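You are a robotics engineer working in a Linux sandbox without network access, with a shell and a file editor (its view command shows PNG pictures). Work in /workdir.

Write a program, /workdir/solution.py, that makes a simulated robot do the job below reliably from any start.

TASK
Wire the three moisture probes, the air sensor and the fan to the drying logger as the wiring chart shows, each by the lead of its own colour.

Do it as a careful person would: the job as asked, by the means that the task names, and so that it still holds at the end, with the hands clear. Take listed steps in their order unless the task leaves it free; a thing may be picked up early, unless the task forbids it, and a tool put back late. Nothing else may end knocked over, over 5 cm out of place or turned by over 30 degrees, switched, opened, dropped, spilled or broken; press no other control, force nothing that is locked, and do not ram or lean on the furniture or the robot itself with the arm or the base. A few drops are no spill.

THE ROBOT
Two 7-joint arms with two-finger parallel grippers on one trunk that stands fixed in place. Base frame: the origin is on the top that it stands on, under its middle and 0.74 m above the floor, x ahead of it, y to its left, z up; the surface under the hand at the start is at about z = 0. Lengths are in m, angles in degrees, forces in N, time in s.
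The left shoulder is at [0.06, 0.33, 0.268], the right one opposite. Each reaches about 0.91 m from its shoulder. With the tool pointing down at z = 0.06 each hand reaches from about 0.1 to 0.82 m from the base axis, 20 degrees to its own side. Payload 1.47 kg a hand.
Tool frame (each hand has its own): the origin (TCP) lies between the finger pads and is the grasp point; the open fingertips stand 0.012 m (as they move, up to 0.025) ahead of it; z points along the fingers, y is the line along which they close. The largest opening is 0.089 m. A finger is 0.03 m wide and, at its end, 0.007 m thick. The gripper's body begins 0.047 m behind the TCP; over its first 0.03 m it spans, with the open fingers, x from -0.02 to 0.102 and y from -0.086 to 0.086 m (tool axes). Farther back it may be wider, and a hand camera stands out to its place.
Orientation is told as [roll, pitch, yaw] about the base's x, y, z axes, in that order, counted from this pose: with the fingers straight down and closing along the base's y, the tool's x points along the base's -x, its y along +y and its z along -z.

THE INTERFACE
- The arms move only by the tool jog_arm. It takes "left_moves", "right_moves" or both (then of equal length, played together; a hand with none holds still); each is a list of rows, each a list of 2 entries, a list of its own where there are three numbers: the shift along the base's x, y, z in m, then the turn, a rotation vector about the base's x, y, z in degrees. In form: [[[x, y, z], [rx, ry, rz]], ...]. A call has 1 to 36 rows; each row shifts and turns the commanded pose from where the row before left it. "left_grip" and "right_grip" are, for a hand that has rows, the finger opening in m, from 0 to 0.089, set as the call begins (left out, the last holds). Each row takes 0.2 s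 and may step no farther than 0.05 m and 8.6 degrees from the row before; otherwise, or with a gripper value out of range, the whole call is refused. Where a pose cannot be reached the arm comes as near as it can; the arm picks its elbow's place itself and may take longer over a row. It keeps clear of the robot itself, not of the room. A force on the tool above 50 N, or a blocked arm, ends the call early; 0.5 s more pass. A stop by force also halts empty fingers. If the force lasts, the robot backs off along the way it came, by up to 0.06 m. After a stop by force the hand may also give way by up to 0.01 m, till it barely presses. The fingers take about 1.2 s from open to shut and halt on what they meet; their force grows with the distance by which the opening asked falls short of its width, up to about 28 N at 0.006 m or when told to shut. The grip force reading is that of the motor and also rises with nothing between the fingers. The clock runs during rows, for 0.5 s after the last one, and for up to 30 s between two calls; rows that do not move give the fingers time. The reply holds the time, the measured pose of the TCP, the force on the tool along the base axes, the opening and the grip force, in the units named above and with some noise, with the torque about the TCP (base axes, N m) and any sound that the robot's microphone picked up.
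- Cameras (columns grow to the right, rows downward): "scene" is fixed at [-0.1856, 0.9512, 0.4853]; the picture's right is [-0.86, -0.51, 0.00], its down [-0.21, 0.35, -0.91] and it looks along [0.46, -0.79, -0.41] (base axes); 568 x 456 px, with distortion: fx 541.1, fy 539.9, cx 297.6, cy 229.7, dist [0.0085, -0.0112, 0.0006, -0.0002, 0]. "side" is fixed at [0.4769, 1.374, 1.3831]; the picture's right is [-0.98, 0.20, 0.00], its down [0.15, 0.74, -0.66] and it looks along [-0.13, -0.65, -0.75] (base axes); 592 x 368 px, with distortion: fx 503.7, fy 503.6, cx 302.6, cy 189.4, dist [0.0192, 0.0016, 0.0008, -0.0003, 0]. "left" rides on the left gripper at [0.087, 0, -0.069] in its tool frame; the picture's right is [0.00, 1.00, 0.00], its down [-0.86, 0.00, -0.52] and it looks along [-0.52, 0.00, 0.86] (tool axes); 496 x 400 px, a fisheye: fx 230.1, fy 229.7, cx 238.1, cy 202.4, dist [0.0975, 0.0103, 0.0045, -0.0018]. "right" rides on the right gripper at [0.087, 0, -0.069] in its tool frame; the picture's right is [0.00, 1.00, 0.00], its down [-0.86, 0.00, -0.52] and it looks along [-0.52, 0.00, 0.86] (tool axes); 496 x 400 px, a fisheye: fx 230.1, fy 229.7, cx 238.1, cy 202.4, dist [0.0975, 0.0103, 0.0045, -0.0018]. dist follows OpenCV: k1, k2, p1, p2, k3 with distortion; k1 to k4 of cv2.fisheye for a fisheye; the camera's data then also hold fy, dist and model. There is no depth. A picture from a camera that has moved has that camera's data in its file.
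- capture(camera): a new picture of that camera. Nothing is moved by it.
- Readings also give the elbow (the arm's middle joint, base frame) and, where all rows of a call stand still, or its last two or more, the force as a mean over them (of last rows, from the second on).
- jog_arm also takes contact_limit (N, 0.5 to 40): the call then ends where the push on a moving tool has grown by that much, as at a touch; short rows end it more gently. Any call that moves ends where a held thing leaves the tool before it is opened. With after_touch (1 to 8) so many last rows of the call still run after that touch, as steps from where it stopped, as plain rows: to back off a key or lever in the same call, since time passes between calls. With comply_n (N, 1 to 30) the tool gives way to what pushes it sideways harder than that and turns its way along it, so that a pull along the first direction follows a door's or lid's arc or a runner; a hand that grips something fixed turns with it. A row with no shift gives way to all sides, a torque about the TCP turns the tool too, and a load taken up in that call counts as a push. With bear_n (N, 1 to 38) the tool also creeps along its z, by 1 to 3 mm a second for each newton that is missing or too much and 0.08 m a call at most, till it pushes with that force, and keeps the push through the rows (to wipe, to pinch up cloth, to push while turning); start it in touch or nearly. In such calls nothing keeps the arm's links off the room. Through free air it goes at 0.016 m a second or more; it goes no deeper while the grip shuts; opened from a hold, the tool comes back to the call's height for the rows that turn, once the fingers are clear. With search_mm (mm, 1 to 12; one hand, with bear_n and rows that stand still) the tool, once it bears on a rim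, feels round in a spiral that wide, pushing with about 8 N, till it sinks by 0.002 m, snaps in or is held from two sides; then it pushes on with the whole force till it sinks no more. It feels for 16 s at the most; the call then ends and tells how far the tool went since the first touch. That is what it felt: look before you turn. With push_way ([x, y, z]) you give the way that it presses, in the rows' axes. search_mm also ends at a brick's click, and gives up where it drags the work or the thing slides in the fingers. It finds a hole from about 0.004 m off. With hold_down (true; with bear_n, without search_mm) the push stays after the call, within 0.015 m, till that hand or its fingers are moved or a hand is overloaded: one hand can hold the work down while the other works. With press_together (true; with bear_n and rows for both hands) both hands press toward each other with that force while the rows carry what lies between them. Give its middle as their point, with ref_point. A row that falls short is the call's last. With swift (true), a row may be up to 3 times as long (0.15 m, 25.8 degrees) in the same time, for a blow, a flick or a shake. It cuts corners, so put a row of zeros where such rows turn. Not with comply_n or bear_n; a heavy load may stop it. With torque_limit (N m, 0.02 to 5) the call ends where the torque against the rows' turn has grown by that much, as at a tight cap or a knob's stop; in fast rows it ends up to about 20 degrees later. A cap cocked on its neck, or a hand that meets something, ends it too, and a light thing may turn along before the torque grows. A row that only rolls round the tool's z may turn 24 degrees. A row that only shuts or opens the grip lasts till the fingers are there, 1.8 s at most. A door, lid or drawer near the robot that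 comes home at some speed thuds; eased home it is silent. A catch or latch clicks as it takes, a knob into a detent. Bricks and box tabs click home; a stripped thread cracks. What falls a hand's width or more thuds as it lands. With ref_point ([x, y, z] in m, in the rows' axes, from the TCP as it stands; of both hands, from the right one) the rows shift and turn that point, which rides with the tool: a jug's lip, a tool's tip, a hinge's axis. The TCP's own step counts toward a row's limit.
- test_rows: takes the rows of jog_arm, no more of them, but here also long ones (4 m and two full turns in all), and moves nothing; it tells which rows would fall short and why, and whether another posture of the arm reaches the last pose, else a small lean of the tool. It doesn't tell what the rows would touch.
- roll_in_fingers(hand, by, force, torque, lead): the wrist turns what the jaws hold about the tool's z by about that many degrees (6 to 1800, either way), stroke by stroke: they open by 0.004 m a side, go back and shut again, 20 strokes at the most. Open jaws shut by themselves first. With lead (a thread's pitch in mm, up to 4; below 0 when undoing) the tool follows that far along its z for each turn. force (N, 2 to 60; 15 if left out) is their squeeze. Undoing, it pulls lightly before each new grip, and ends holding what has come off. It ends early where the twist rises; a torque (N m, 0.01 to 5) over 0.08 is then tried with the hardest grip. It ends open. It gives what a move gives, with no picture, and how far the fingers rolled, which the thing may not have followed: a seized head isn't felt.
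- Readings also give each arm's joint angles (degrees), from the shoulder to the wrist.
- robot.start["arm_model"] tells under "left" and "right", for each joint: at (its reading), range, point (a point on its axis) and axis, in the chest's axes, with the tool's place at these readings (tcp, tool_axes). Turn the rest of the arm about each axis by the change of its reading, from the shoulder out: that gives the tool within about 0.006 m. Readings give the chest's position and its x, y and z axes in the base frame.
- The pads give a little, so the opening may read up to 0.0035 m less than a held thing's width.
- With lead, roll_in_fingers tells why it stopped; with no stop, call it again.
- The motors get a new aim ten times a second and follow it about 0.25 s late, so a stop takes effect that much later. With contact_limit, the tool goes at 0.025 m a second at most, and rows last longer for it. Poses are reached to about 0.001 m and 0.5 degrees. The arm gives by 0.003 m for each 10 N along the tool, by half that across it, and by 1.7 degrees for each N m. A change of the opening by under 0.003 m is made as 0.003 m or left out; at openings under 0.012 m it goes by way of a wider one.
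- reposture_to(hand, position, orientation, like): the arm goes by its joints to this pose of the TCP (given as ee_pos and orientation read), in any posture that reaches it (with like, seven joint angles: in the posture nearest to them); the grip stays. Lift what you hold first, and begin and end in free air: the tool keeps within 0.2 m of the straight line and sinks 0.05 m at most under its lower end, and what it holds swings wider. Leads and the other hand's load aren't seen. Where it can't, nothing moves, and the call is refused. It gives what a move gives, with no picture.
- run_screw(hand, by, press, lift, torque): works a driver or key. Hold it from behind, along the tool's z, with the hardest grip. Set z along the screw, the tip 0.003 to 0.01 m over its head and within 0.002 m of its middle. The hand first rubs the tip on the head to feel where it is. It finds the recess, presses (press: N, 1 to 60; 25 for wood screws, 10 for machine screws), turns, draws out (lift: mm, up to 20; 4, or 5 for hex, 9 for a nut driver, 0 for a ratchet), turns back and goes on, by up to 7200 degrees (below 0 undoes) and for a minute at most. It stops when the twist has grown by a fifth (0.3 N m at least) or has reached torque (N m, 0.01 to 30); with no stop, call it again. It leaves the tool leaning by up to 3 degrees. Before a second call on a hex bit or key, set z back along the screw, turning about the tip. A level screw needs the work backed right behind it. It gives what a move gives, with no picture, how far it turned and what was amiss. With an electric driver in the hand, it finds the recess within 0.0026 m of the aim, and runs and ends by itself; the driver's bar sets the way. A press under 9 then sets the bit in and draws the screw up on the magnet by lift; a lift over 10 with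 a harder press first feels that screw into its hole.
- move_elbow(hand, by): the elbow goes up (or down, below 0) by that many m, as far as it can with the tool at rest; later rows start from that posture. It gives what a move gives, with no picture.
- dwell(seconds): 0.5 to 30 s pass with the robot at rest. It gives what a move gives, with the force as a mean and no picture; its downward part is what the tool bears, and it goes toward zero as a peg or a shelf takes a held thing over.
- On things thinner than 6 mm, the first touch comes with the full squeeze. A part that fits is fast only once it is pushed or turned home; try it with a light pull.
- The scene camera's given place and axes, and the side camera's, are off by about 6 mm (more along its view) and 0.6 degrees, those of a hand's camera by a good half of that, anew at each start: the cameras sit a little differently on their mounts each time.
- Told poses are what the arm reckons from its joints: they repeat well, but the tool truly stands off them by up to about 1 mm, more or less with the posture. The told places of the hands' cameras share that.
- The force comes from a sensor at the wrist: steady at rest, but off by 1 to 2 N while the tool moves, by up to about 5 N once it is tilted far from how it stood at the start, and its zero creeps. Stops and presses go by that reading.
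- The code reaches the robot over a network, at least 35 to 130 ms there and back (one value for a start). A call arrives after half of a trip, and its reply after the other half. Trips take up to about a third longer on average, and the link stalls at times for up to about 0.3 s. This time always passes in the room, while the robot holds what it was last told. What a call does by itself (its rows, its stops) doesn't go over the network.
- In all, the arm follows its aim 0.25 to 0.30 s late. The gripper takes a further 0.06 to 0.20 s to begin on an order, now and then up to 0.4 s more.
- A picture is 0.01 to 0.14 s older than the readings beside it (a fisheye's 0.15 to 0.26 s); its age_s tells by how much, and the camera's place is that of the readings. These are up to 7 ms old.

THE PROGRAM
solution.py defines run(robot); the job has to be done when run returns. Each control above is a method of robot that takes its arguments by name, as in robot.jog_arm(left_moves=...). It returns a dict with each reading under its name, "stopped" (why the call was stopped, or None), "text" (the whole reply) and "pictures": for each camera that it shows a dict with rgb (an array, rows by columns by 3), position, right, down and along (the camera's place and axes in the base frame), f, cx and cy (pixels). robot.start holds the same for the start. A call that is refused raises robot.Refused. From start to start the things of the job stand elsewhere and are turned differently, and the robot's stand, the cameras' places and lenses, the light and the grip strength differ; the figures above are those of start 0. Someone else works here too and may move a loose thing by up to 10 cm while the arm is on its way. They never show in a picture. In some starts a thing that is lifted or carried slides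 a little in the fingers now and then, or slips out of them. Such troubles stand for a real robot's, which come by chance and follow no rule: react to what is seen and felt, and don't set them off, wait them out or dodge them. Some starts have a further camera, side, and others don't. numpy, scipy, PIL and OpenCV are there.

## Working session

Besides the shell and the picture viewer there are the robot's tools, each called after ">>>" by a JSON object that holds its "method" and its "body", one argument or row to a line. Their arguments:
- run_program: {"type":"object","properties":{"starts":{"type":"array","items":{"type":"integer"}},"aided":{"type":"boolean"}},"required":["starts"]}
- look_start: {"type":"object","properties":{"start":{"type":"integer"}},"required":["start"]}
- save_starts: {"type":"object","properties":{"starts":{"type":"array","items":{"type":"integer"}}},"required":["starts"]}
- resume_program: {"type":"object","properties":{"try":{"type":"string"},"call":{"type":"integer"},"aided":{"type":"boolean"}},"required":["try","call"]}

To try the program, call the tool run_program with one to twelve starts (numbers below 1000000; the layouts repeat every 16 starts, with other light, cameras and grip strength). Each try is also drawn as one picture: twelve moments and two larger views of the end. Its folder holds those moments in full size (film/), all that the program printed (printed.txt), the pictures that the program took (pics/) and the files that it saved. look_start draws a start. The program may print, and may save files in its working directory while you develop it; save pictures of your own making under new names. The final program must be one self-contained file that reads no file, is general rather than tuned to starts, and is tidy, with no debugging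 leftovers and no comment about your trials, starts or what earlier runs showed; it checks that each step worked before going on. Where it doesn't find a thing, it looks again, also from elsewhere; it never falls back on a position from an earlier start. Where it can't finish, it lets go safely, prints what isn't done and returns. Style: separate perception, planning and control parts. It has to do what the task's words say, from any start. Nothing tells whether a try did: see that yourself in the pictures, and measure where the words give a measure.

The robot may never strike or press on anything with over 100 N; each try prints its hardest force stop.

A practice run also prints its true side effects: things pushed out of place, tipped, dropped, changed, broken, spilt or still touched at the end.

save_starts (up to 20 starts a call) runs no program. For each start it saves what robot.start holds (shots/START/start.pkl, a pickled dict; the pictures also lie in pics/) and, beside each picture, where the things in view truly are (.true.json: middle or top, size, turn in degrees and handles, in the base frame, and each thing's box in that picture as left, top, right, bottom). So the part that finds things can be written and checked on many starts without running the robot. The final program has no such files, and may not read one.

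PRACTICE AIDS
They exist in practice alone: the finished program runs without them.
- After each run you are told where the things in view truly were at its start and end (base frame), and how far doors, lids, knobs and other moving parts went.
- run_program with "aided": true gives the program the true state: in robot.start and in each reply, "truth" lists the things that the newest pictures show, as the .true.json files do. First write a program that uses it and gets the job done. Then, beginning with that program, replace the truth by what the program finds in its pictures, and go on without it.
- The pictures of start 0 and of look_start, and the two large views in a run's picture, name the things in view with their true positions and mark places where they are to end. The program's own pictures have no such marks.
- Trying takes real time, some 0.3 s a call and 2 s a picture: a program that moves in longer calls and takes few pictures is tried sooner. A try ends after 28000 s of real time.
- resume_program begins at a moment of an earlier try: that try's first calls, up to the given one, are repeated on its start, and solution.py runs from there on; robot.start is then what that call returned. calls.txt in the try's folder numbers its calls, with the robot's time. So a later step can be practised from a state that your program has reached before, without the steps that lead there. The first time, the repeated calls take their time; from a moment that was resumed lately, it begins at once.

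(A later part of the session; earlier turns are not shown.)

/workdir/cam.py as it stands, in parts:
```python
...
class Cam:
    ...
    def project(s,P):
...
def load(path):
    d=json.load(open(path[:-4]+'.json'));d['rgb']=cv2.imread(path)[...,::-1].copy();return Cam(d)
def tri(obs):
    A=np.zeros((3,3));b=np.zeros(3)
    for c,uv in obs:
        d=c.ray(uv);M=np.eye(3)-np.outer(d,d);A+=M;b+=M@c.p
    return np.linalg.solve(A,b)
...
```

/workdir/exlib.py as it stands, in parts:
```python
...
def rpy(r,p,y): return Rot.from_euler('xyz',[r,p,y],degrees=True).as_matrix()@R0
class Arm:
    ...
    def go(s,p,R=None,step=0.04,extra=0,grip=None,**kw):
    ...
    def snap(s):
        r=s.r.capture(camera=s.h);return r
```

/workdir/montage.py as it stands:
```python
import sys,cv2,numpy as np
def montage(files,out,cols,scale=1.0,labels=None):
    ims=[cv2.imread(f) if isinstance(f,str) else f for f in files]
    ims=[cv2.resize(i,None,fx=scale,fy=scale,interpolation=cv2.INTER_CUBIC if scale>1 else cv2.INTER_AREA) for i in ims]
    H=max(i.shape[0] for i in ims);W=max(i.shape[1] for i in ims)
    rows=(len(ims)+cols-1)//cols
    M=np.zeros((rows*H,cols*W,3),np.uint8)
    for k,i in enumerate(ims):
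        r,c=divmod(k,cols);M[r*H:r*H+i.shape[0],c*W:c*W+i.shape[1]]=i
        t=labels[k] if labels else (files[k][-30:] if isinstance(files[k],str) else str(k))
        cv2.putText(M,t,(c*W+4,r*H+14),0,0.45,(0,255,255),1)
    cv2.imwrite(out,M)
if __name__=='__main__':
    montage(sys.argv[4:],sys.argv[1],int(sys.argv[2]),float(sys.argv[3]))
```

View /workdir/tmp/a.png

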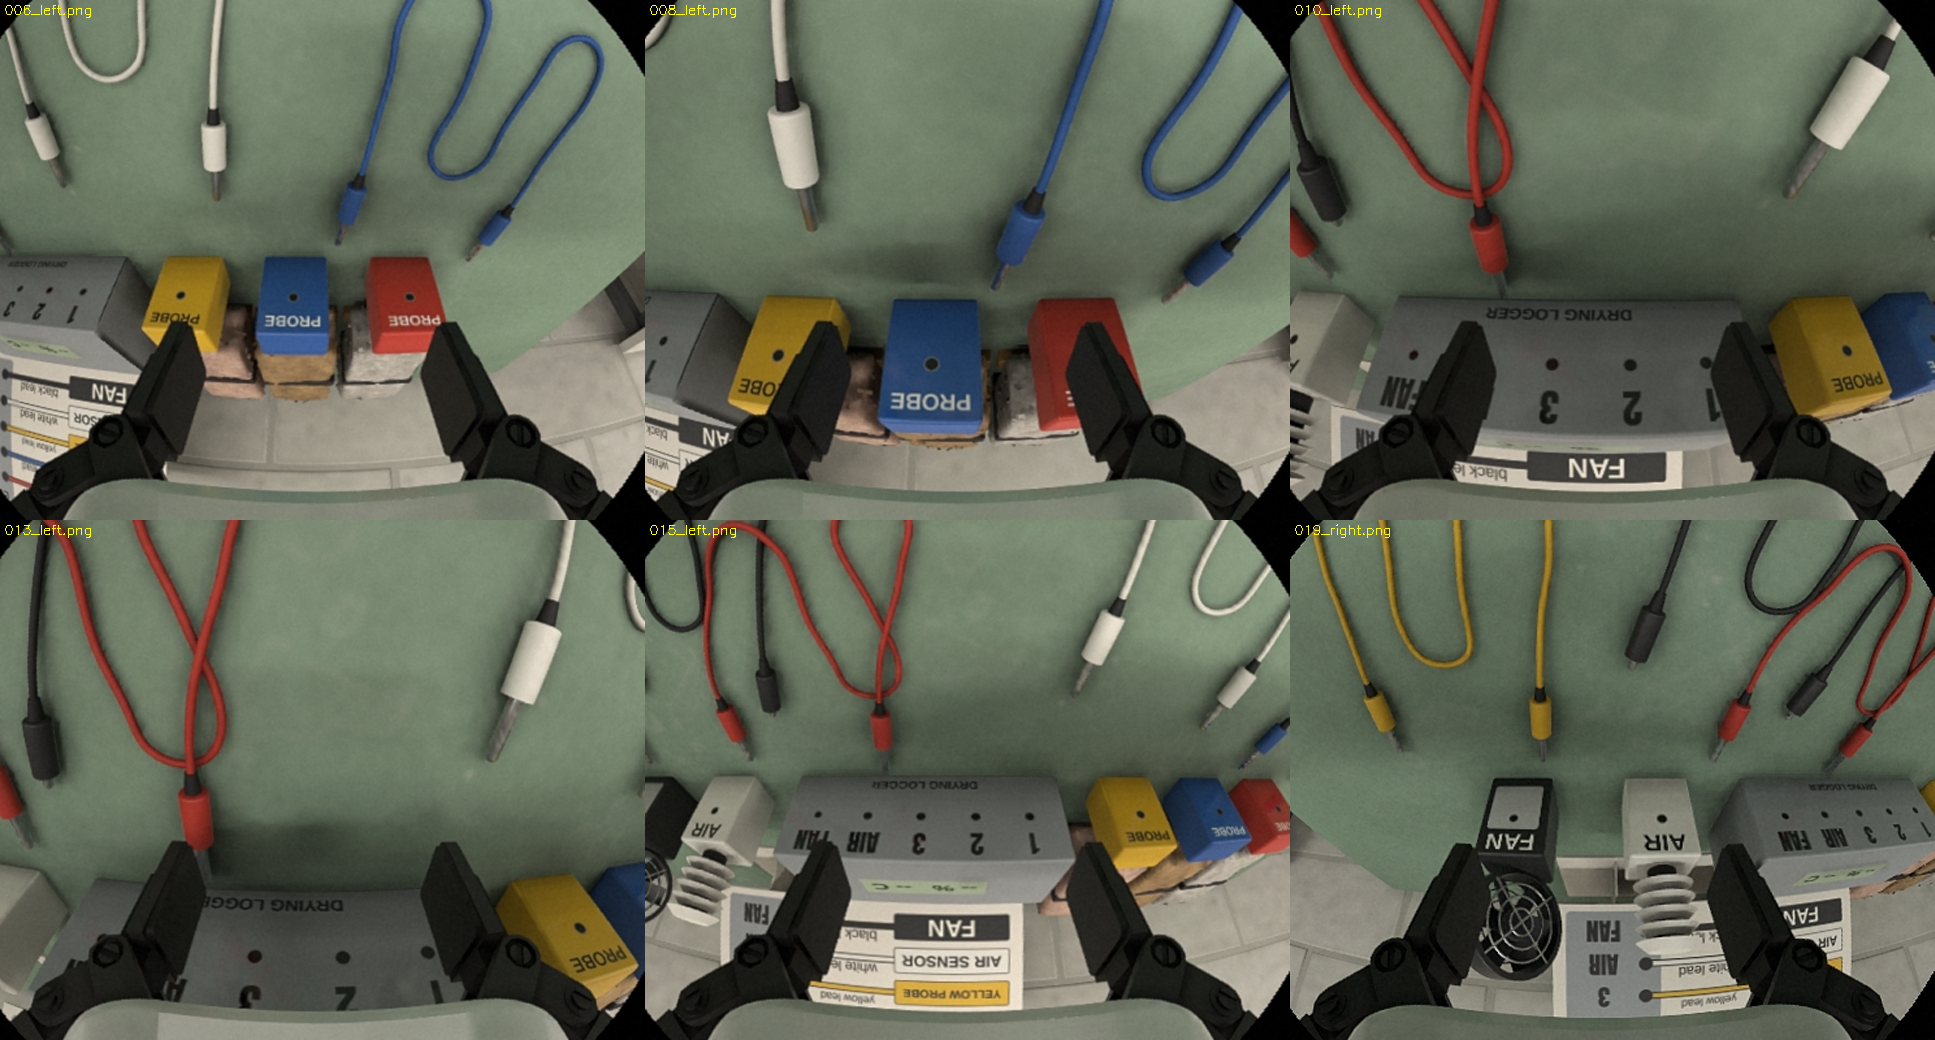

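View /workdir/tmp/b.png

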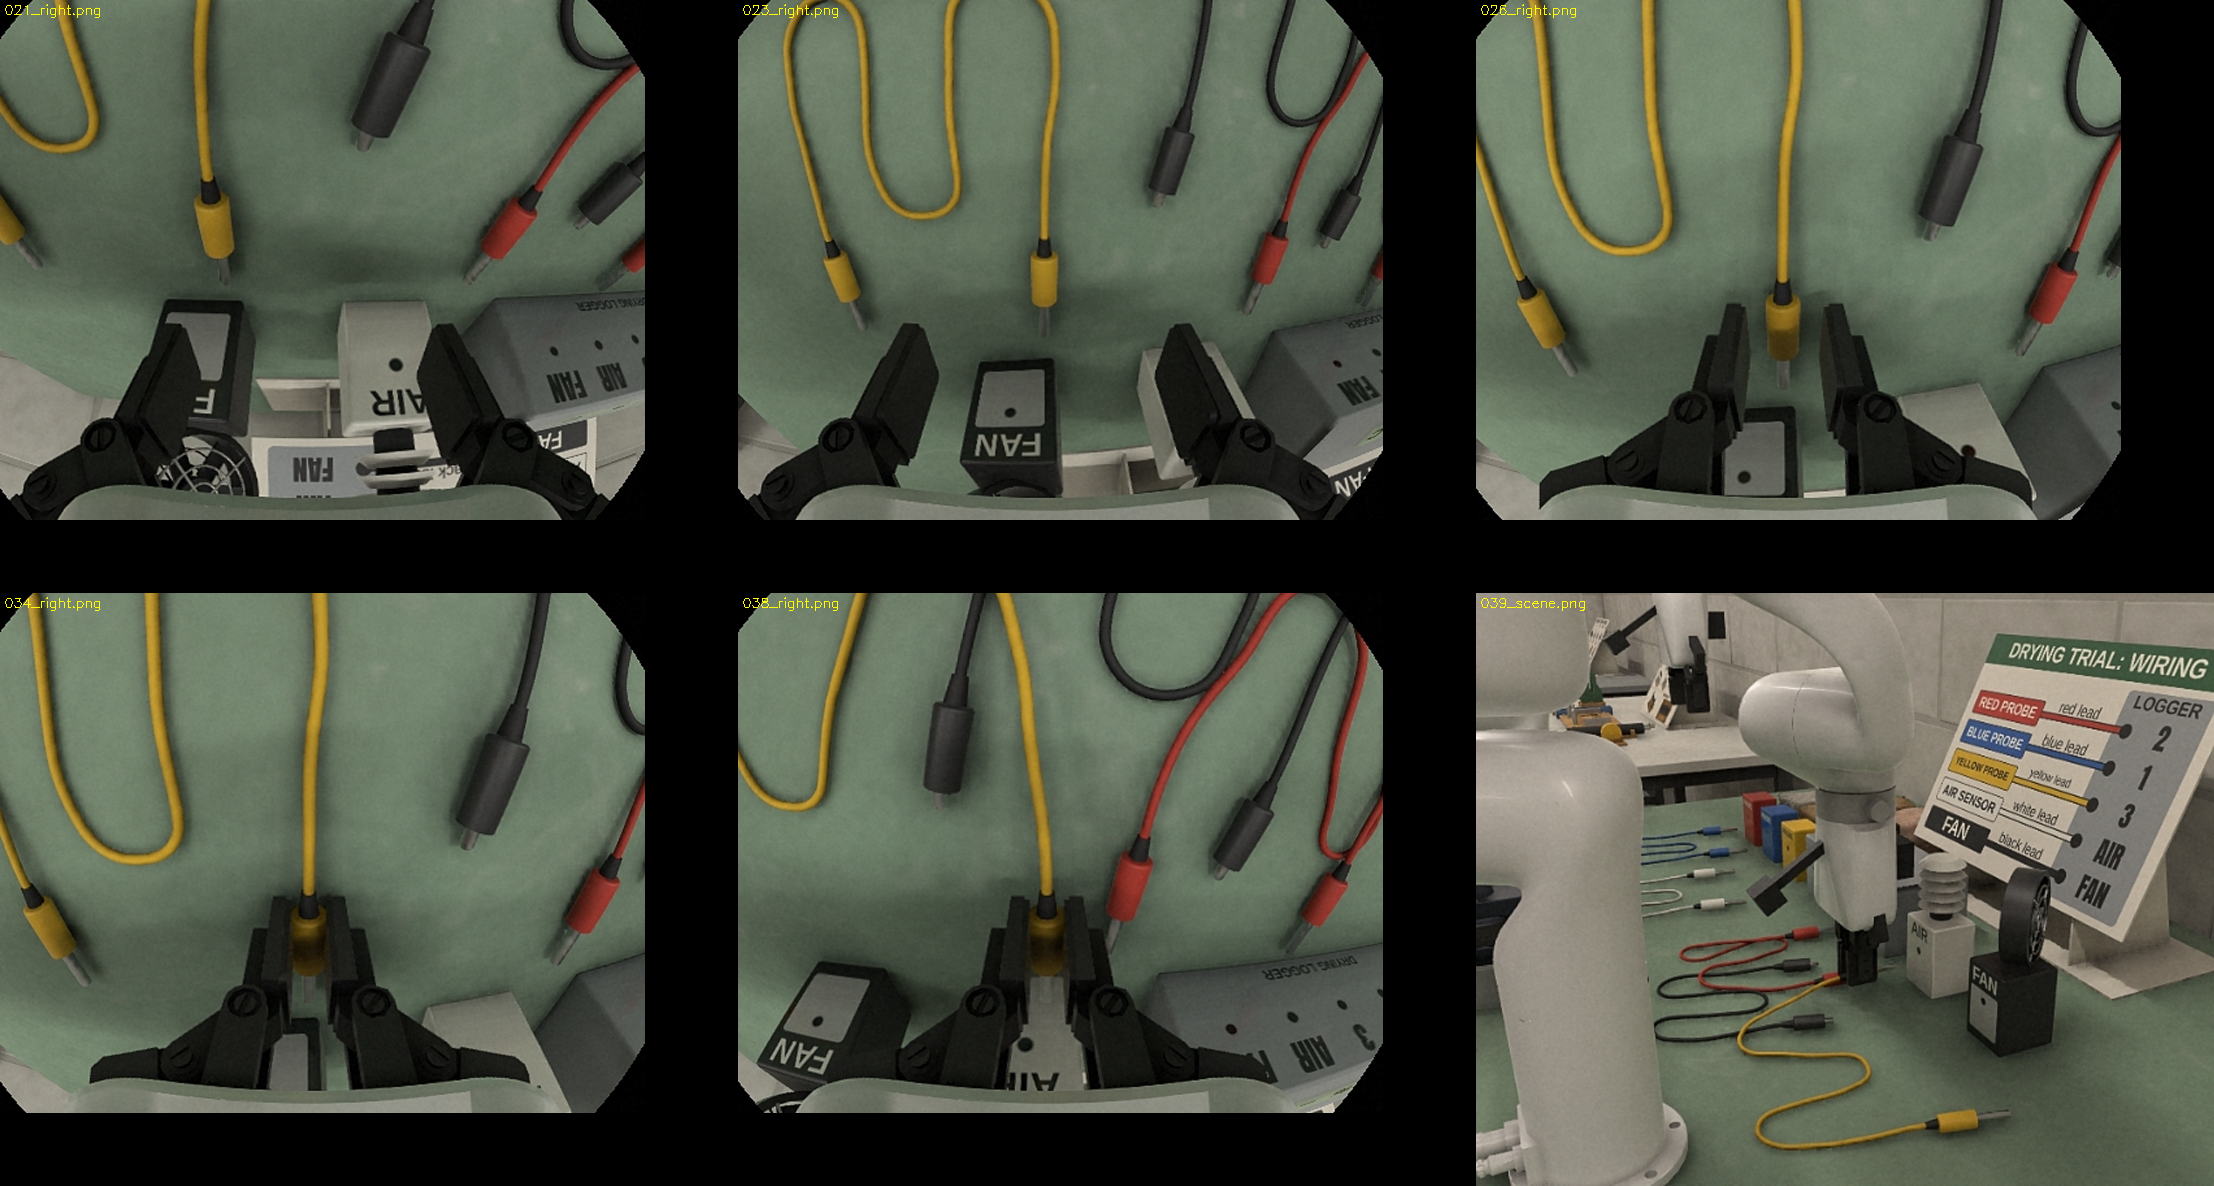

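```bash
cd /workdir; cat > t1.py <<'E'
from cam import *
import montage
def panel(c,x,y0,y1,z0,z1,res=0.0005):
    Z,Y=np.meshgrid(np.arange(z1,z0,-res),np.arange(y1,y0,-res),indexing='ij')
    uv=c.project(np.stack([np.full_like(Y,x),Y,Z],-1)).astype(np.float32)
    return cv2.remap(c.rgb,uv[...,0],uv[...,1],cv2.INTER_CUBIC)
D='runs/002_start1/pics/'
ims=[panel(load(D+n+'.png'),0.405,-0.4,0.45,-0.01,0.11)[...,::-1] for n in ['006_left','015_left','010_left','019_right']]
montage.montage(ims,'tmp/a.png',1)
from scipy.optimize import least_squares
from scipy.spatial.transform import Rotation as Rot
def centroid(c,uv,r=7):
    g=c.rgb.astype(float).max(2)
    u,v=uv
    for _ in range(3):
        iu,iv=int(round(u)),int(round(v));p=g[iv-r:iv+r+1,iu-r:iu+r+1]
        Y,X=np.mgrid[-r:r+1,-r:r+1];ring=(np.hypot(X,Y)>r-1.5)&(np.hypot(X,Y)<r+.5)
        w=np.clip((np.median(p[ring])*0.85-p)/(np.median(p[ring])*0.4),0,1)*(np.hypot(X,Y)<r)
        u,v=iu+(w*X).sum()/w.sum(),iv+(w*Y).sum()/w.sum()
    return np.array([u,v])
o={'006_left':dict(Y=(181,295),B=(293,297),R=(409,297),L1=(82,291),L2=(49,290),L3=(20,289)),
'008_left':dict(Y=(778-645,355),B=(931-645,364),L1=(663-645,341)),
'010_left':dict(Y=(1846-1290,350),L2=(1630-1290,365),L3=(1552-1290,364),LF=(1413-1290,355),L1=(1705-1290,363)),
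'013_left':dict(Y=(580,928-520),L2=(342,957-520),L3=(254,956-520),L1=(428,953-520)),
'015_left':dict(A=(714-645,810-520),LF=(818-645,814-520),LA=(868-645,815-520),L3=(920-645,816-520),L2=(976-645,816-520),L1=(1030-645,816-520),Y=(1141-645,814-520),B=(1220-645,811-520),R=(1273-645,809-520)),
'019_right':dict(F=(1513-1290,818-520),A=(1662-1290,818-520),LF=(1784-1290,816-520),LA=(1825-1290,814-520),L3=(1860-1290,812-520),L2=(1888-1290,811-520)),
'021_right':dict(A=(396,365),LF=(554,351),LA=(598,344)),
'023_right':dict(F=(1010-738,412),LF=(1337-738,363)),
'026_right':dict(F=(1744-1476,477),LF=(2115-1476,405)),
'038_right':dict(F=(817-738,1021-593),A=(1025-738,1044-593),LF=(1231-738,1028-593),LA=(1293-738,1017-593),L3=(1339-738,1004-593))}
for h in ['left','right']:
    obs=[]
    for n,d in o.items():
        if h in n:
            c=load(D+n+'.png')
            for k,uv in d.items():
                uv=np.array(uv)/1.3-0.12
                if 8<uv[0]<487: obs.append((c,k,centroid(c,uv)))
    names=sorted({k for _,k,_ in obs if sum(k==q for _,q,_ in obs)>1});obs=[q for q in obs if q[1] in names]
    P0=np.array([tri([(c,uv) for c,q,uv in obs if q==k]) for k in names])
    import copy
    def res(x):
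        r=[];P=x[6:].reshape(-1,3)
        for c,k,uv in obs:
            d=copy.copy(c);d.p=c.p+c.R@x[:3];d.R=c.R@Rot.from_rotvec(x[3:6]).as_matrix()
            r+=list(d.project(P[names.index(k)])-uv)
        return np.r_[np.array(r)/0.4,x[:3]/0.003,x[3:6]/0.006]
    s=least_squares(res,np.r_[np.zeros(6),P0.ravel()],loss='soft_l1',x_scale=1e-3)
    print(h,s.x[:3].round(4),np.degrees(s.x[3:6]).round(2),(s.fun[:-6]*.4).round(1))
    for k,a,b in zip(names,P0,s.x[6:].reshape(-1,3)):print(k,a.round(4),b.round(4))
E
python3 t1.py
```

```text
left [ 0.     -0.0015  0.0023] [-0.34 -0.31 -0.3 ] [ 0.1 -0.1  0.2 -0.1 -0.  -0.  -0.  -0.  -0.  -0.  -0.  -0.1 -0.1  0.1
 -0.1  0.1 -0.1  0.2 -0.1 -0.1 -0.3 -0.  -0.2  0.  -0.1 -0.1 -1.7 -0.6
  0.   0.   0.2 -0.   0.2 -0.1  0.3  0.   0.2  0.1  0.   0.2  0.1  0.2
  0.3  0.2  0.1  0.1 -0.   0.   0.   0. ]
B [0.3955 0.2873 0.0474] [0.398  0.2863 0.0449]
L1 [0.3966 0.0909 0.0467] [0.3975 0.0897 0.0455]
L2 [0.3971 0.0466 0.0464] [0.3976 0.0458 0.0455]
L3 [0.397  0.0027 0.0462] [0.3975 0.002  0.0456]
LF [ 0.3951 -0.0839  0.0468] [ 0.3982 -0.0859  0.0453]
R [0.3952 0.3814 0.0486] [0.3979 0.3808 0.045 ]
Y [0.3967 0.1925 0.0472] [0.3977 0.1914 0.0452]
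right [-0.0003 -0.0017  0.0036] [-0.32  0.27 -0.03] [ 0.   0.2  0.   0.1 -0.1  0.  -0.   0.  -0.   0.   0.   0.  -0.  -0.1
  0.  -0.1  0.1 -0.1  0.2  0.1 -0.1  0.   0.  -0.1 -0.  -0.1 -0.  -0.
  0.   0.   0.  -0. ]
A [ 0.3982 -0.2009  0.0483] [ 0.4002 -0.2003  0.0454]
F [ 0.3977 -0.3207  0.0492] [ 0.3998 -0.3205  0.0458]
L3 [ 0.395  -0.0056  0.0497] [0.4006 0.0009 0.045 ]
LA [ 0.3977 -0.0458  0.0483] [ 0.4003 -0.0436  0.0453]
LF [ 0.3993 -0.0884  0.0476] [ 0.4004 -0.0877  0.0452]
```

View /workdir/tmp/a.png

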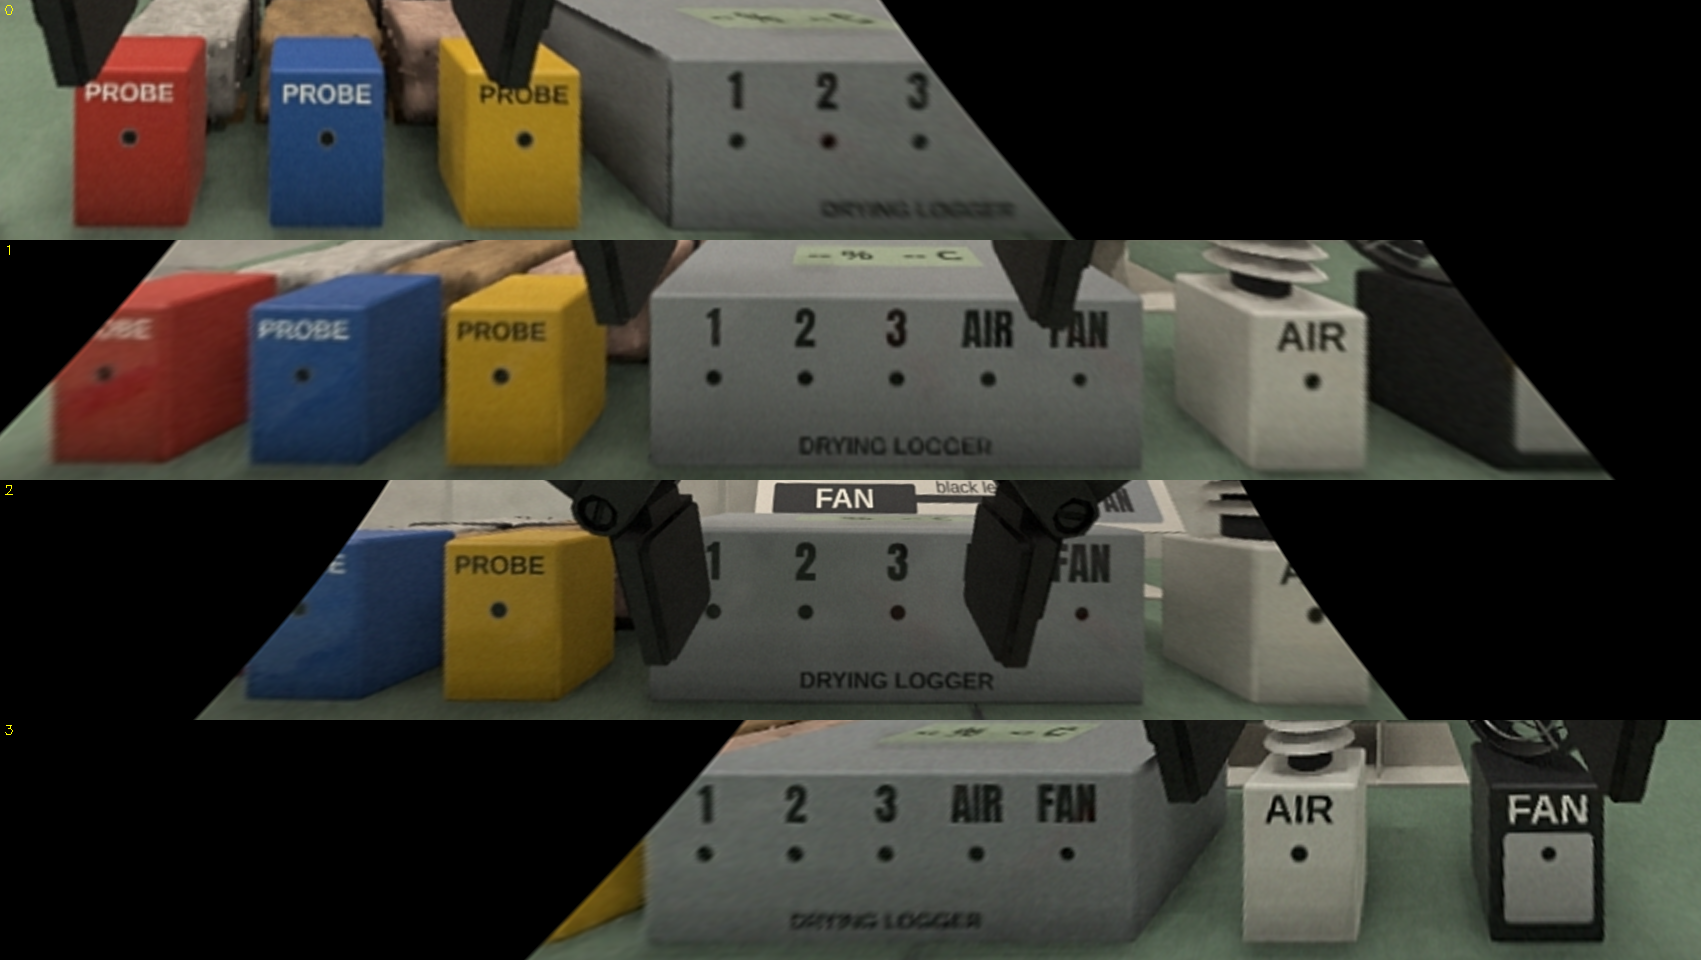

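```bash
cd /workdir; cat > t2.py <<'E'
from cam import *
import montage
from scipy.spatial.transform import Rotation as Rot
D='runs/002_start1/pics/'
def cal(c,x):
    c.p=c.p+c.R@np.array(x[:3]);c.R=c.R@Rot.from_rotvec(np.radians(x[3:])).as_matrix();return c
xr=[-0.0003,-0.0017,0.0036,-.32,.27,-.03];xl=[0,-.0015,.0023,-.34,-.31,-.3]
def strip(c,cx,cy,yaw,z=0.00725,res=0.0001):
    a=np.radians(yaw);e=np.array([np.cos(a),np.sin(a),0]);n=np.array([-e[1],e[0],0])
    T,S=np.meshgrid(np.arange(-0.015,0.015,res),np.arange(-0.045,0.045,res),indexing='ij')
    P=np.array([cx,cy,z])+S[...,None]*e+T[...,None]*n
    uv=c.project(P).astype(np.float32);im=cv2.remap(c.rgb,uv[...,0],uv[...,1],cv2.INTER_CUBIC)[...,::-1].copy()
    for k in range(0,900,50):cv2.line(im,(k,280 if k%100==50 else 290),(k,300),(255,255,255),1)
    return im
ims=[strip(cal(load(D+'008_left.png'),xl),0.296,0.237,-10),strip(cal(load(D+'010_left.png'),xl),0.275,0.113,-10),strip(cal(load(D+'021_right.png'),xr),0.267,-0.225,-15),strip(cal(load(D+'026_right.png'),xr),0.267,-0.225,-15),strip(cal(load(D+'026_right.png'),xr),0.337,-0.292,-6),strip(cal(load(D+'013_left.png'),xl),0.275,0.113,-10)]
montage.montage(ims,'tmp/a.png',2)
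a=cv2.imread(D+'038_right.png')[200:400,160:320];b=cv2.imread(D+'034_right.png')[200:400,160:320];c=cv2.imread(D+'039_scene.png')[120:370,180:480]
montage.montage([cv2.resize(i,None,fx=f,fy=f,interpolation=cv2.INTER_CUBIC) for i,f in [(a,4),(b,4),(c[:,60:260],3.2)]],'tmp/b.png',3)
E
python3 t2.py
```

```text
(no output)
```

View /workdir/tmp/a.png

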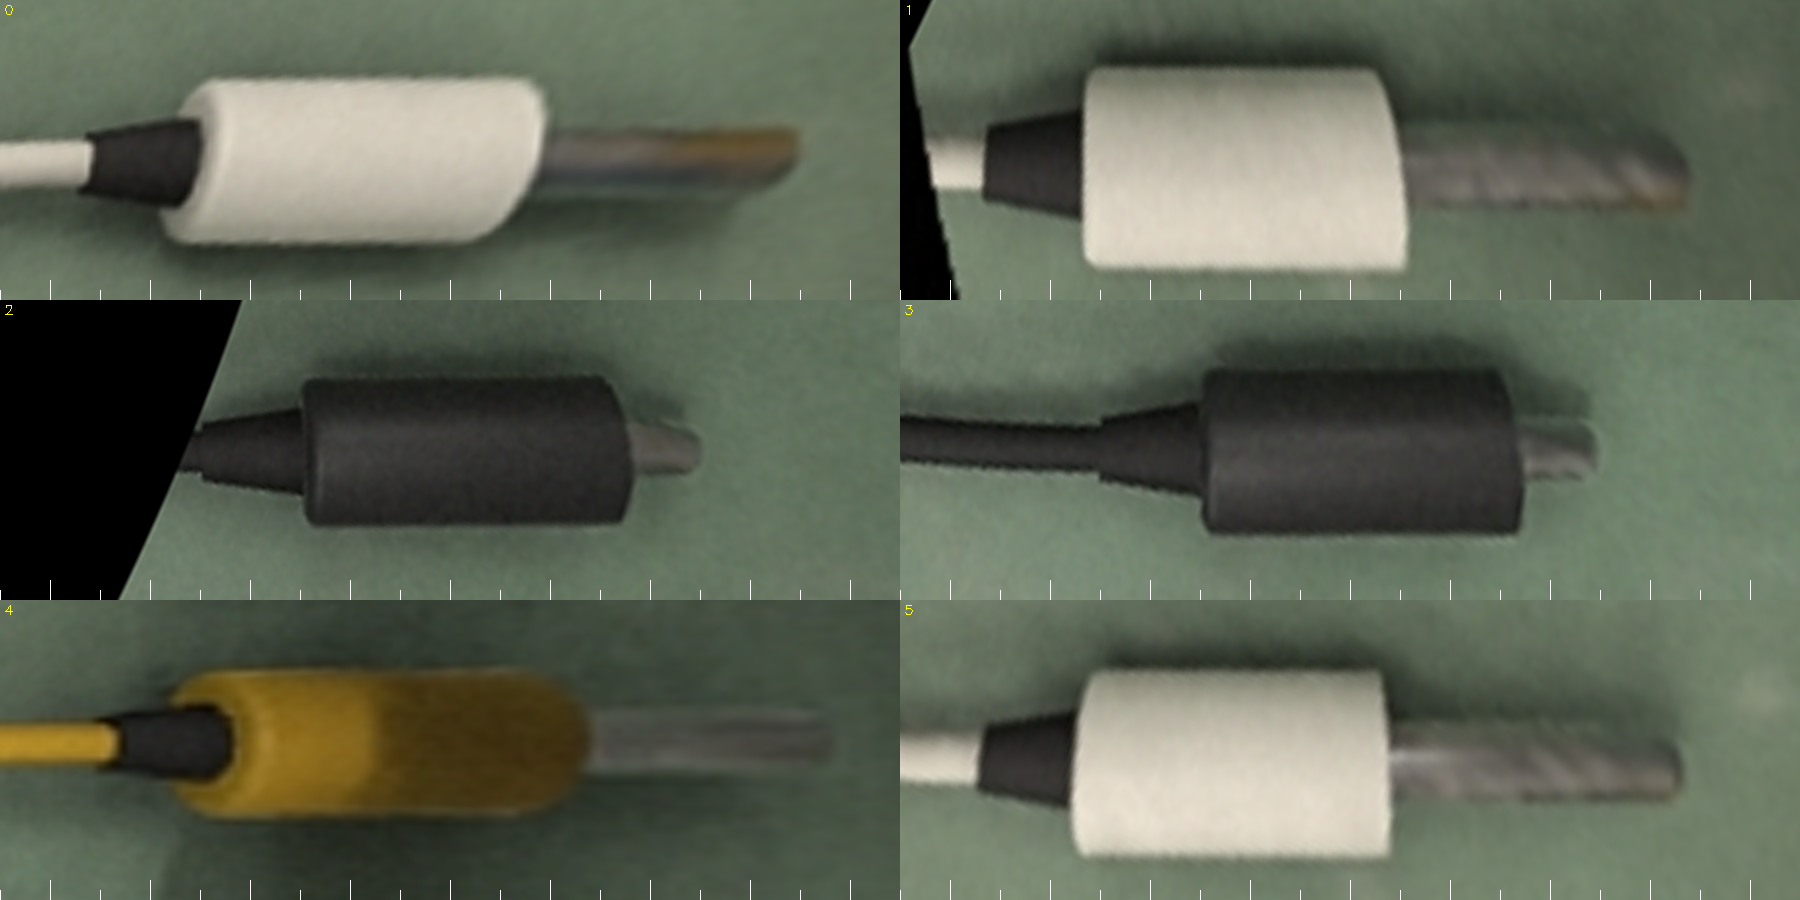

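View /workdir/tmp/b.png

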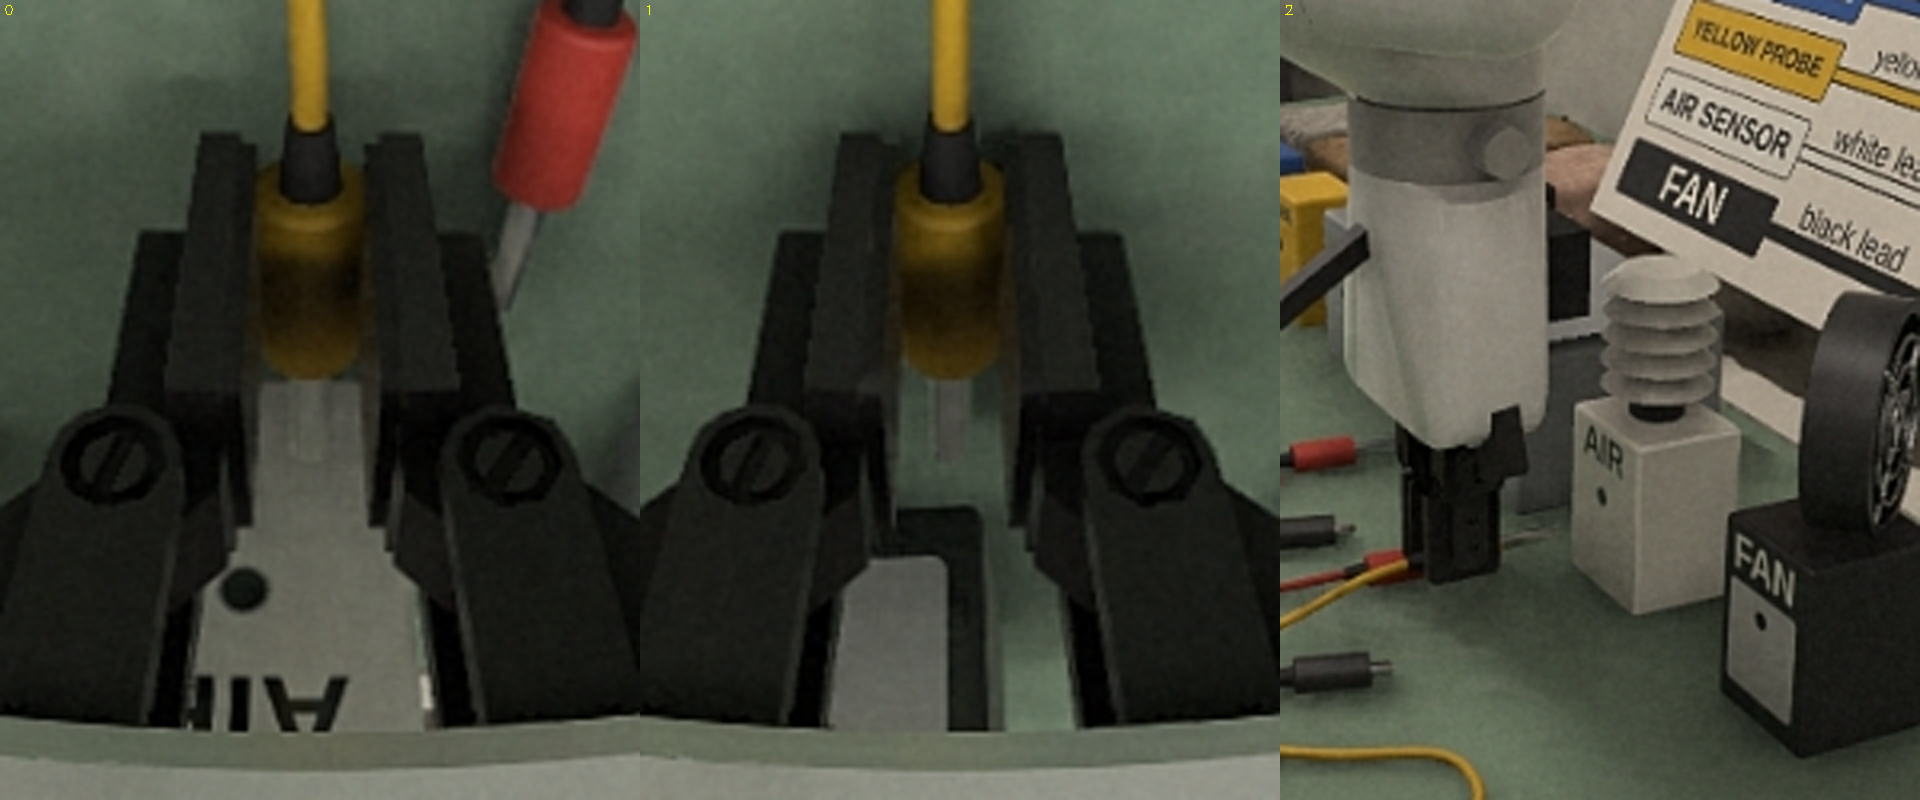

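```bash
cd /workdir; cat >> exlib.py <<'E'
def still(n): return [[[0,0,0],[0,0,0]]]*n
def show(r,h): print('   ',r['time'],r[h+'_ee_pos'],r[h+'_orientation'],'F',r[h+'_force'],'T',r[h+'_torque'],r[h+'_width'],r[h+'_joint angles'],r['stopped'], [l for l in r['text'].split('\n') if not l.startswith(('left','right','chest','time'))])
E
cat exlib.py - > solution.py <<'E'
def run(robot):
    L=Arm(robot,'left');R=Arm(robot,'right')
    R.go([0.30,-0.12,0.15],grip=0.014)
    show(L.go([0.30,0.12,0.25],rpy(0,-50,-90),extra=2),'left');L.snap()
    show(L.go([0.36,0.08,0.25],rpy(0,-50,-90),extra=2),'left');L.snap()
    R.go([0.30,-0.12,0.15],rpy(0,0,90),extra=2);L.snap()
    R.go([0.30,-0.12,0.15],rpy(0,0,90),extra=5,grip=0.03);L.snap()
    R.go([0.30,-0.12,0.15],rpy(0,0,0),extra=2)
    L.go([0.30,0.3,0.25],rpy(0,0,0))
    R.go([0.30,-0.28,0.25],rpy(0,-20,0),extra=2,grip=0.089);R.snap()
    R.go([0.42,-0.32,0.28],rpy(0,0,0),extra=2);R.snap()
    R.go([0.45,-0.25,0.28],rpy(0,15,0),extra=2);R.snap()
    R.go([0.322,-0.2905,0.1],rpy(0,0,-6),extra=2,grip=0.024)
    R.go([0.324,-0.2905,0.03],extra=2)
    R.go([0.324,-0.2905,0.02],extra=2,contact_limit=3)
    R.go([0.324,-0.2905,0.026],grip=0,extra=6);R.snap()
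    R.go([0.30,-0.29,0.08],rpy(0,0,0))
    R.go([0.30,0.0,0.08],rpy(0,0,0))
    R.go([0.345,0.0005,0.0637],extra=3);R.snap()
    for k in range(14):
        r=R.go(R.p+[0.003,0,0],extra=1)
        if r['stopped'] or abs(r['right_force'][0])>30:break
    R.snap()
    R.go(R.p,grip=0.024,extra=5);R.snap()
    R.go(R.p+[0,0,0.05],extra=2);R.snap()
    robot.capture(camera='scene')
E
```

```text
(no output)
```

>>> {"method": "run_program", "body": {
  "starts": [1]
}}

```text
start 1: the program ran to its end; ended at 59 s after 46 calls; force stops 0; side effects: none; picture: runs/003_start1/film.png
truly, at the start (base frame, m): blue lead middle [0.256, 0.405, 0.003]; blue plug middle [0.365, 0.45, 0.007], turned -100.0 degrees; blue plug middle [0.344, 0.326, 0.007], turned -100.0 degrees; white lead middle [0.187, 0.192, 0.003]; white plug middle [0.296, 0.237, 0.007], turned -100.0 degrees; white plug middle [0.275, 0.113, 0.007], turned -100.0 degrees; red lead middle [0.252, -0.052, 0.004]; red plug middle [0.35, -0.028, 0.007], turned -96.0 degrees; red plug middle [0.337, -0.154, 0.007], turned -96.0 degrees; black lead middle [0.197, -0.14, 0.003]; black plug middle [0.3, -0.103, 0.007], turned -105.0 degrees; black plug middle [0.267, -0.225, 0.007], turned -105.0 degrees; yellow lead middle [0.231, -0.345, 0.003]; yellow plug middle [0.337, -0.292, 0.007], turned -96.0 degrees; yellow plug middle [0.324, -0.418, 0.007], turned -96.0 degrees; wiring chart middle [0.647, -0.097, 0.169], turned -89.0 degrees
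truly, at the end (base frame, m): blue lead middle [0.256, 0.405, 0.003]; blue plug middle [0.344, 0.326, 0.007], turned -100.0 degrees; white lead middle [0.187, 0.192, 0.003]; white plug middle [0.296, 0.237, 0.007], turned -100.0 degrees; white plug middle [0.275, 0.113, 0.007], turned -100.0 degrees; red lead middle [0.252, -0.052, 0.004]; red plug middle [0.35, -0.028, 0.007], turned -96.0 degrees; red plug middle [0.337, -0.154, 0.007], turned -96.0 degrees; black lead middle [0.197, -0.14, 0.003]; black plug middle [0.3, -0.103, 0.007], turned -105.0 degrees; black plug middle [0.267, -0.225, 0.007], turned -106.0 degrees; yellow lead middle [0.25, -0.116, 0.013]; yellow plug middle [0.389, 0.0, 0.045], turned -90.0 degrees; yellow plug middle [0.288, -0.295, 0.007], turned -136.0 degrees; wiring chart middle [0.647, -0.097, 0.169], turned -89.0 degrees
 -0.1] F [-0.4, 0.0, -0.2] T [-0.01, -0.07, 0.01] w 0.0141 27.8 None []
right t 39.5 want [0.348  0.0005 0.0637] got [0.3481, -0.0005, 0.0637] [0.0, 0.0, -0.2] F [-0.4, -0.2, -0.1] T [0.02, -0.06, 0.01] w 0.0141 27.7 None []
right t 40.5 want [0.351  0.0005 0.0637] got [0.3507, -0.0003, 0.0636] [0.0, 0.0, -0.2] F [-0.3, 0.2, -0.1] T [-0.04, -0.05, 0.0] w 0.0141 27.8 None []
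right t 41.6 want [0.354  0.0005 0.0637] got [0.3544, -0.0004, 0.0634] [0.0, 0.0, -0.2] F [0.0, 0.0, -0.3] T [-0.02, 0.0, 0.01] w 0.0141 28.3 None []
right t 42.8 want [0.357  0.0005 0.0637] got [0.3568, -0.0001, 0.0634] [0.0, 0.1, -0.2] F [0.0, 0.0, -0.5] T [-0.01, -0.02, 0.0] w 0.0141 28.1 None []
right t 43.8 want [0.36   0.0005 0.0637] got [0.3595, -0.0005, 0.0634] [0.0, 0.2, 0.0] F [-1.4, 1.1, -2.2] T [0.02, 0.04, 0.05] w 0.0141 27.7 None []
right t 44.9 want [0.363  0.0005 0.0637] got [0.3626, 0.0002, 0.0632] [-0.1, 0.1, -0.2] F [-2.8, -1.1, -0.2] T [0.0, 0.0, -0.04] w 0.0141 27.9 None []
right t 46.0 want [0.366  0.0005 0.0637] got [0.3633, -0.0002, 0.0634] [-0.1, 0.3, 0.0] F [-5.6, -0.3, -1.4] T [0.02, 0.07, 0.0] w 0.0141 27.9 None []
right t 47.2 want [0.369  0.0005 0.0637] got [0.3645, -0.0001, 0.0634] [-0.1, 0.4, 0.0] F [-9.3, -1.5, 0.8] T [-0.01, 0.06, -0.05] w 0.0141 28.0 None []
right t 48.3 want [0.372  0.0005 0.0637] got [0.3688, -0.0003, 0.0635] [-0.1, 0.4, 0.0] F [-6.6, -0.4, -0.8] T [-0.06, 0.07, -0.02] w 0.0141 28.1 None []
right t 49.4 want [0.375  0.0005 0.0637] got [0.3702, -0.0002, 0.0631] [-0.2, 0.4, -0.1] F [-9.4, -3.4, 1.7] T [-0.07, 0.03, -0.14] w 0.0141 27.8 None []
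right t 50.5 want [0.378  0.0005 0.0637] got [0.371, -0.0002, 0.0634] [-0.2, 0.6, 0.1] F [-13.4, -3.5, 2.4] T [-0.06, 0.09, -0.14] w 0.0141 28.1 None []
right t 51.5 want [0.381  0.0005 0.0637] got [0.3718, -0.0001, 0.0635] [-0.3, 0.8, 0.2] F [-17.3, -4.5, 3.2] T [-0.08, 0.13, -0.17] w 0.0141 27.9 None []
right t 52.7 want [0.384  0.0005 0.0637] got [0.3726, -0.0001, 0.0637] [-0.4, 1.0, 0.2] F [-22.2, -6.3, 4.3] T [-0.13, 0.15, -0.25] w 0.0144 27.8 None []
right t 53.8 want [0.387  0.0005 0.0637] got [0.3771, 0.0, 0.0634] [-0.3, 0.8, 0.1] F [-17.1, -5.0, 2.7] T [-0.09, 0.13, -0.19] w 0.0144 28.4 None []
right t 56.7 want [0.387  0.0005 0.0637] got [0.3773, -0.0001, 0.0634] [-0.3, 0.9, 0.0] F [-0.6, -0.2, -0.1] T [0.02, -0.09, 0.0] w 0.0237 0.0 None []
right t 58.3 want [0.387  0.0005 0.1137] got [0.3871, -0.0002, 0.1135] [0.0, 0.1, 0.0] F [0.0, -0.1, -0.2] T [0.02, 0.0, 0.0] w 0.0237 0.0 None []
```

```bash
cd /workdir/runs/003_start1; head -22 printed.txt | cut -c1-250; cd pics; ls *.png | tr '\n' ' '; F=($(ls *.png | grep -v ^000)); python3 /workdir/montage.py /workdir/tmp/a.png 2 1.7 ${F[@]:0:4};  python3 /workdir/montage.py /workdir/tmp/b.png 3 1.2 ${F[@]:4:3} ${F[@]:8:6}
```

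```text
right t 1.9 want [ 0.3  -0.12  0.15] got [0.2996, -0.1205, 0.1496] [0.0, 0.1, -0.1] F [-0.1, -0.3, -0.3] T [0.05, -0.02, 0.0] w 0.0134 0.0 None []
left t 4.8 want [0.3  0.12 0.25] got [0.3266, 0.1369, 0.2557] [-7.7, -42.0, -69.5] F [0.4, 0.1, 0.1] T [0.03, 0.05, -0.03] w 0.089 0.0 None []
    4.8 [0.3266, 0.1369, 0.2557] [-7.7, -42.0, -69.5] F [0.4, 0.1, 0.1] T [0.03, 0.05, -0.03] 0.089 [100.2, -116.0, -58.2, 157.2, -67.6, 83.5, -175.4] None []
left t 6.4 want [0.36 0.08 0.25] got [0.3869, 0.0972, 0.2556] [-7.7, -41.8, -69.4] F [0.1, -0.1, 0.1] T [0.04, 0.02, 0.0] w 0.089 0.3 None []
    6.4 [0.3869, 0.0972, 0.2556] [-7.7, -41.8, -69.4] F [0.1, -0.1, 0.1] T [0.04, 0.02, 0.0] 0.089 [111.2, -107.5, -62.7, 146.4, -74.0, 77.2, -175.1] None []
right t 10.1 want [ 0.3  -0.12  0.15] got [0.2998, -0.1202, 0.1496] [0.2, 0.1, 90.2] F [-0.3, 0.1, -0.3] T [-0.02, -0.05, 0.0] w 0.0134 0.0 None []
right t 12.6 want [ 0.3  -0.12  0.15] got [0.2998, -0.1203, 0.1498] [0.2, 0.1, 90.1] F [-0.2, 0.2, 0.0] T [-0.03, -0.03, 0.0] w 0.0294 0.1 None []
right t 16.3 want [ 0.3  -0.12  0.15] got [0.2999, -0.1197, 0.1499] [0.1, -0.1, -0.1] F [-0.1, 0.0, -0.1] T [0.01, -0.02, 0.0] w 0.0294 0.1 None []
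left t 19.6 want [0.3  0.3  0.25] got [0.3271, 0.3174, 0.2556] [7.8, 6.3, 15.4] F [0.0, -0.2, -0.2] T [0.03, -0.01, 0.0] w 0.089 0.0 None []
right t 21.7 want [ 0.3  -0.28  0.25] got [0.3001, -0.2804, 0.2498] [0.0, -19.9, -0.2] F [-0.1, 0.0, 0.1] T [0.0, -0.01, -0.01] w 0.089 0.1 None []
right t 23.7 want [ 0.42 -0.32  0.28] got [0.4199, -0.3205, 0.2795] [0.2, 0.0, -0.1] F [-0.4, 0.0, 0.0] T [0.0, -0.05, 0.0] w 0.089 0.0 None []
right t 25.4 want [ 0.45 -0.25  0.28] got [0.45, -0.2496, 0.2807] [0.0, 14.9, -0.1] F [-0.3, -0.1, 0.2] T [0.02, -0.06, 0.0] w 0.089 0.1 None []
right t 28.0 want [ 0.322  -0.2905  0.1   ] got [0.3223, -0.29, 0.0999] [0.0, 0.1, -6.1] F [0.1, -0.1, -0.2] T [0.01, 0.02, 0.0] w 0.0237 0.1 None []
right t 29.6 want [ 0.324  -0.2905  0.03  ] got [0.3238, -0.2899, 0.0303] [0.0, 0.1, -6.1] F [0.3, -0.3, 0.4] T [0.04, 0.04, 0.0] w 0.0237 0.2 None []
right t 30.8 want [ 0.324  -0.2905  0.02  ] got [0.3239, -0.2898, 0.025] [-0.1, 0.1, -6.0] F [-0.5, 0.0, 0.7] T [0.0, -0.05, 0.01] w 0.0237 0.1 stopped in row 2 (right hand): the force on the tool changed by as much as was asked; the commanded pose n
right t 32.9 want [ 0.324  -0.2905  0.026 ] got [0.3242, -0.2901, 0.0262] [0.0, 0.1, -6.1] F [-0.2, 0.0, 0.0] T [0.0, -0.04, 0.0] w 0.0141 27.9 None []
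right t 34.2 want [ 0.3  -0.29  0.08] got [0.3002, -0.2902, 0.0805] [0.0, 0.0, -0.1] F [0.5, -0.1, 0.0] T [0.02, 0.05, 0.0] w 0.0141 27.7 None []
right t 36.5 want [0.3  0.   0.08] got [0.3008, -0.0, 0.0793] [-0.1, 0.0, -0.2] F [0.3, -0.3, -0.3] T [0.05, 0.02, 0.0] w 0.0141 28.0 None []
right t 38.2 want [0.345  0.0005 0.0637] got [0.3446, -0.0001, 0.0639] [0.0, 0.0, -0.1] F [-0.4, 0.0, -0.2] T [-0.01, -0.07, 0.01] w 0.0141 27.8 None []
right t 39.5 want [0.348  0.0005 0.0637] got [0.3481, -0.0005, 0.0637] [0.0, 0.0, -0.2] F [-0.4, -0.2, -0.1] T [0.02, -0.06, 0.01] w 0.0141 27.7 None []
right t 40.5 want [0.351  0.0005 0.0637] got [0.3507, -0.0003, 0.0636] [0.0, 0.0, -0.2] F [-0.3, 0.2, -0.1] T [-0.04, -0.05, 0.0] w 0.0141 27.8 None []
right t 41.6 want [0.354  0.0005 0.0637] got [0.3544, -0.0004, 0.0634] [0.0, 0.0, -0.2] F [0.0, 0.0, -0.3] T [-0.02, 0.0, 0.01] w 0.0141 28.3 None []
000_left.png 000_right.png 000_scene.png 000_side.png 003_left.png 006_left.png 008_left.png 011_left.png 016_right.png 018_right.png 021_right.png 027_right.png 032_right.png 050_right.png 052_right.png 055_right.png 056_scene.png 
```

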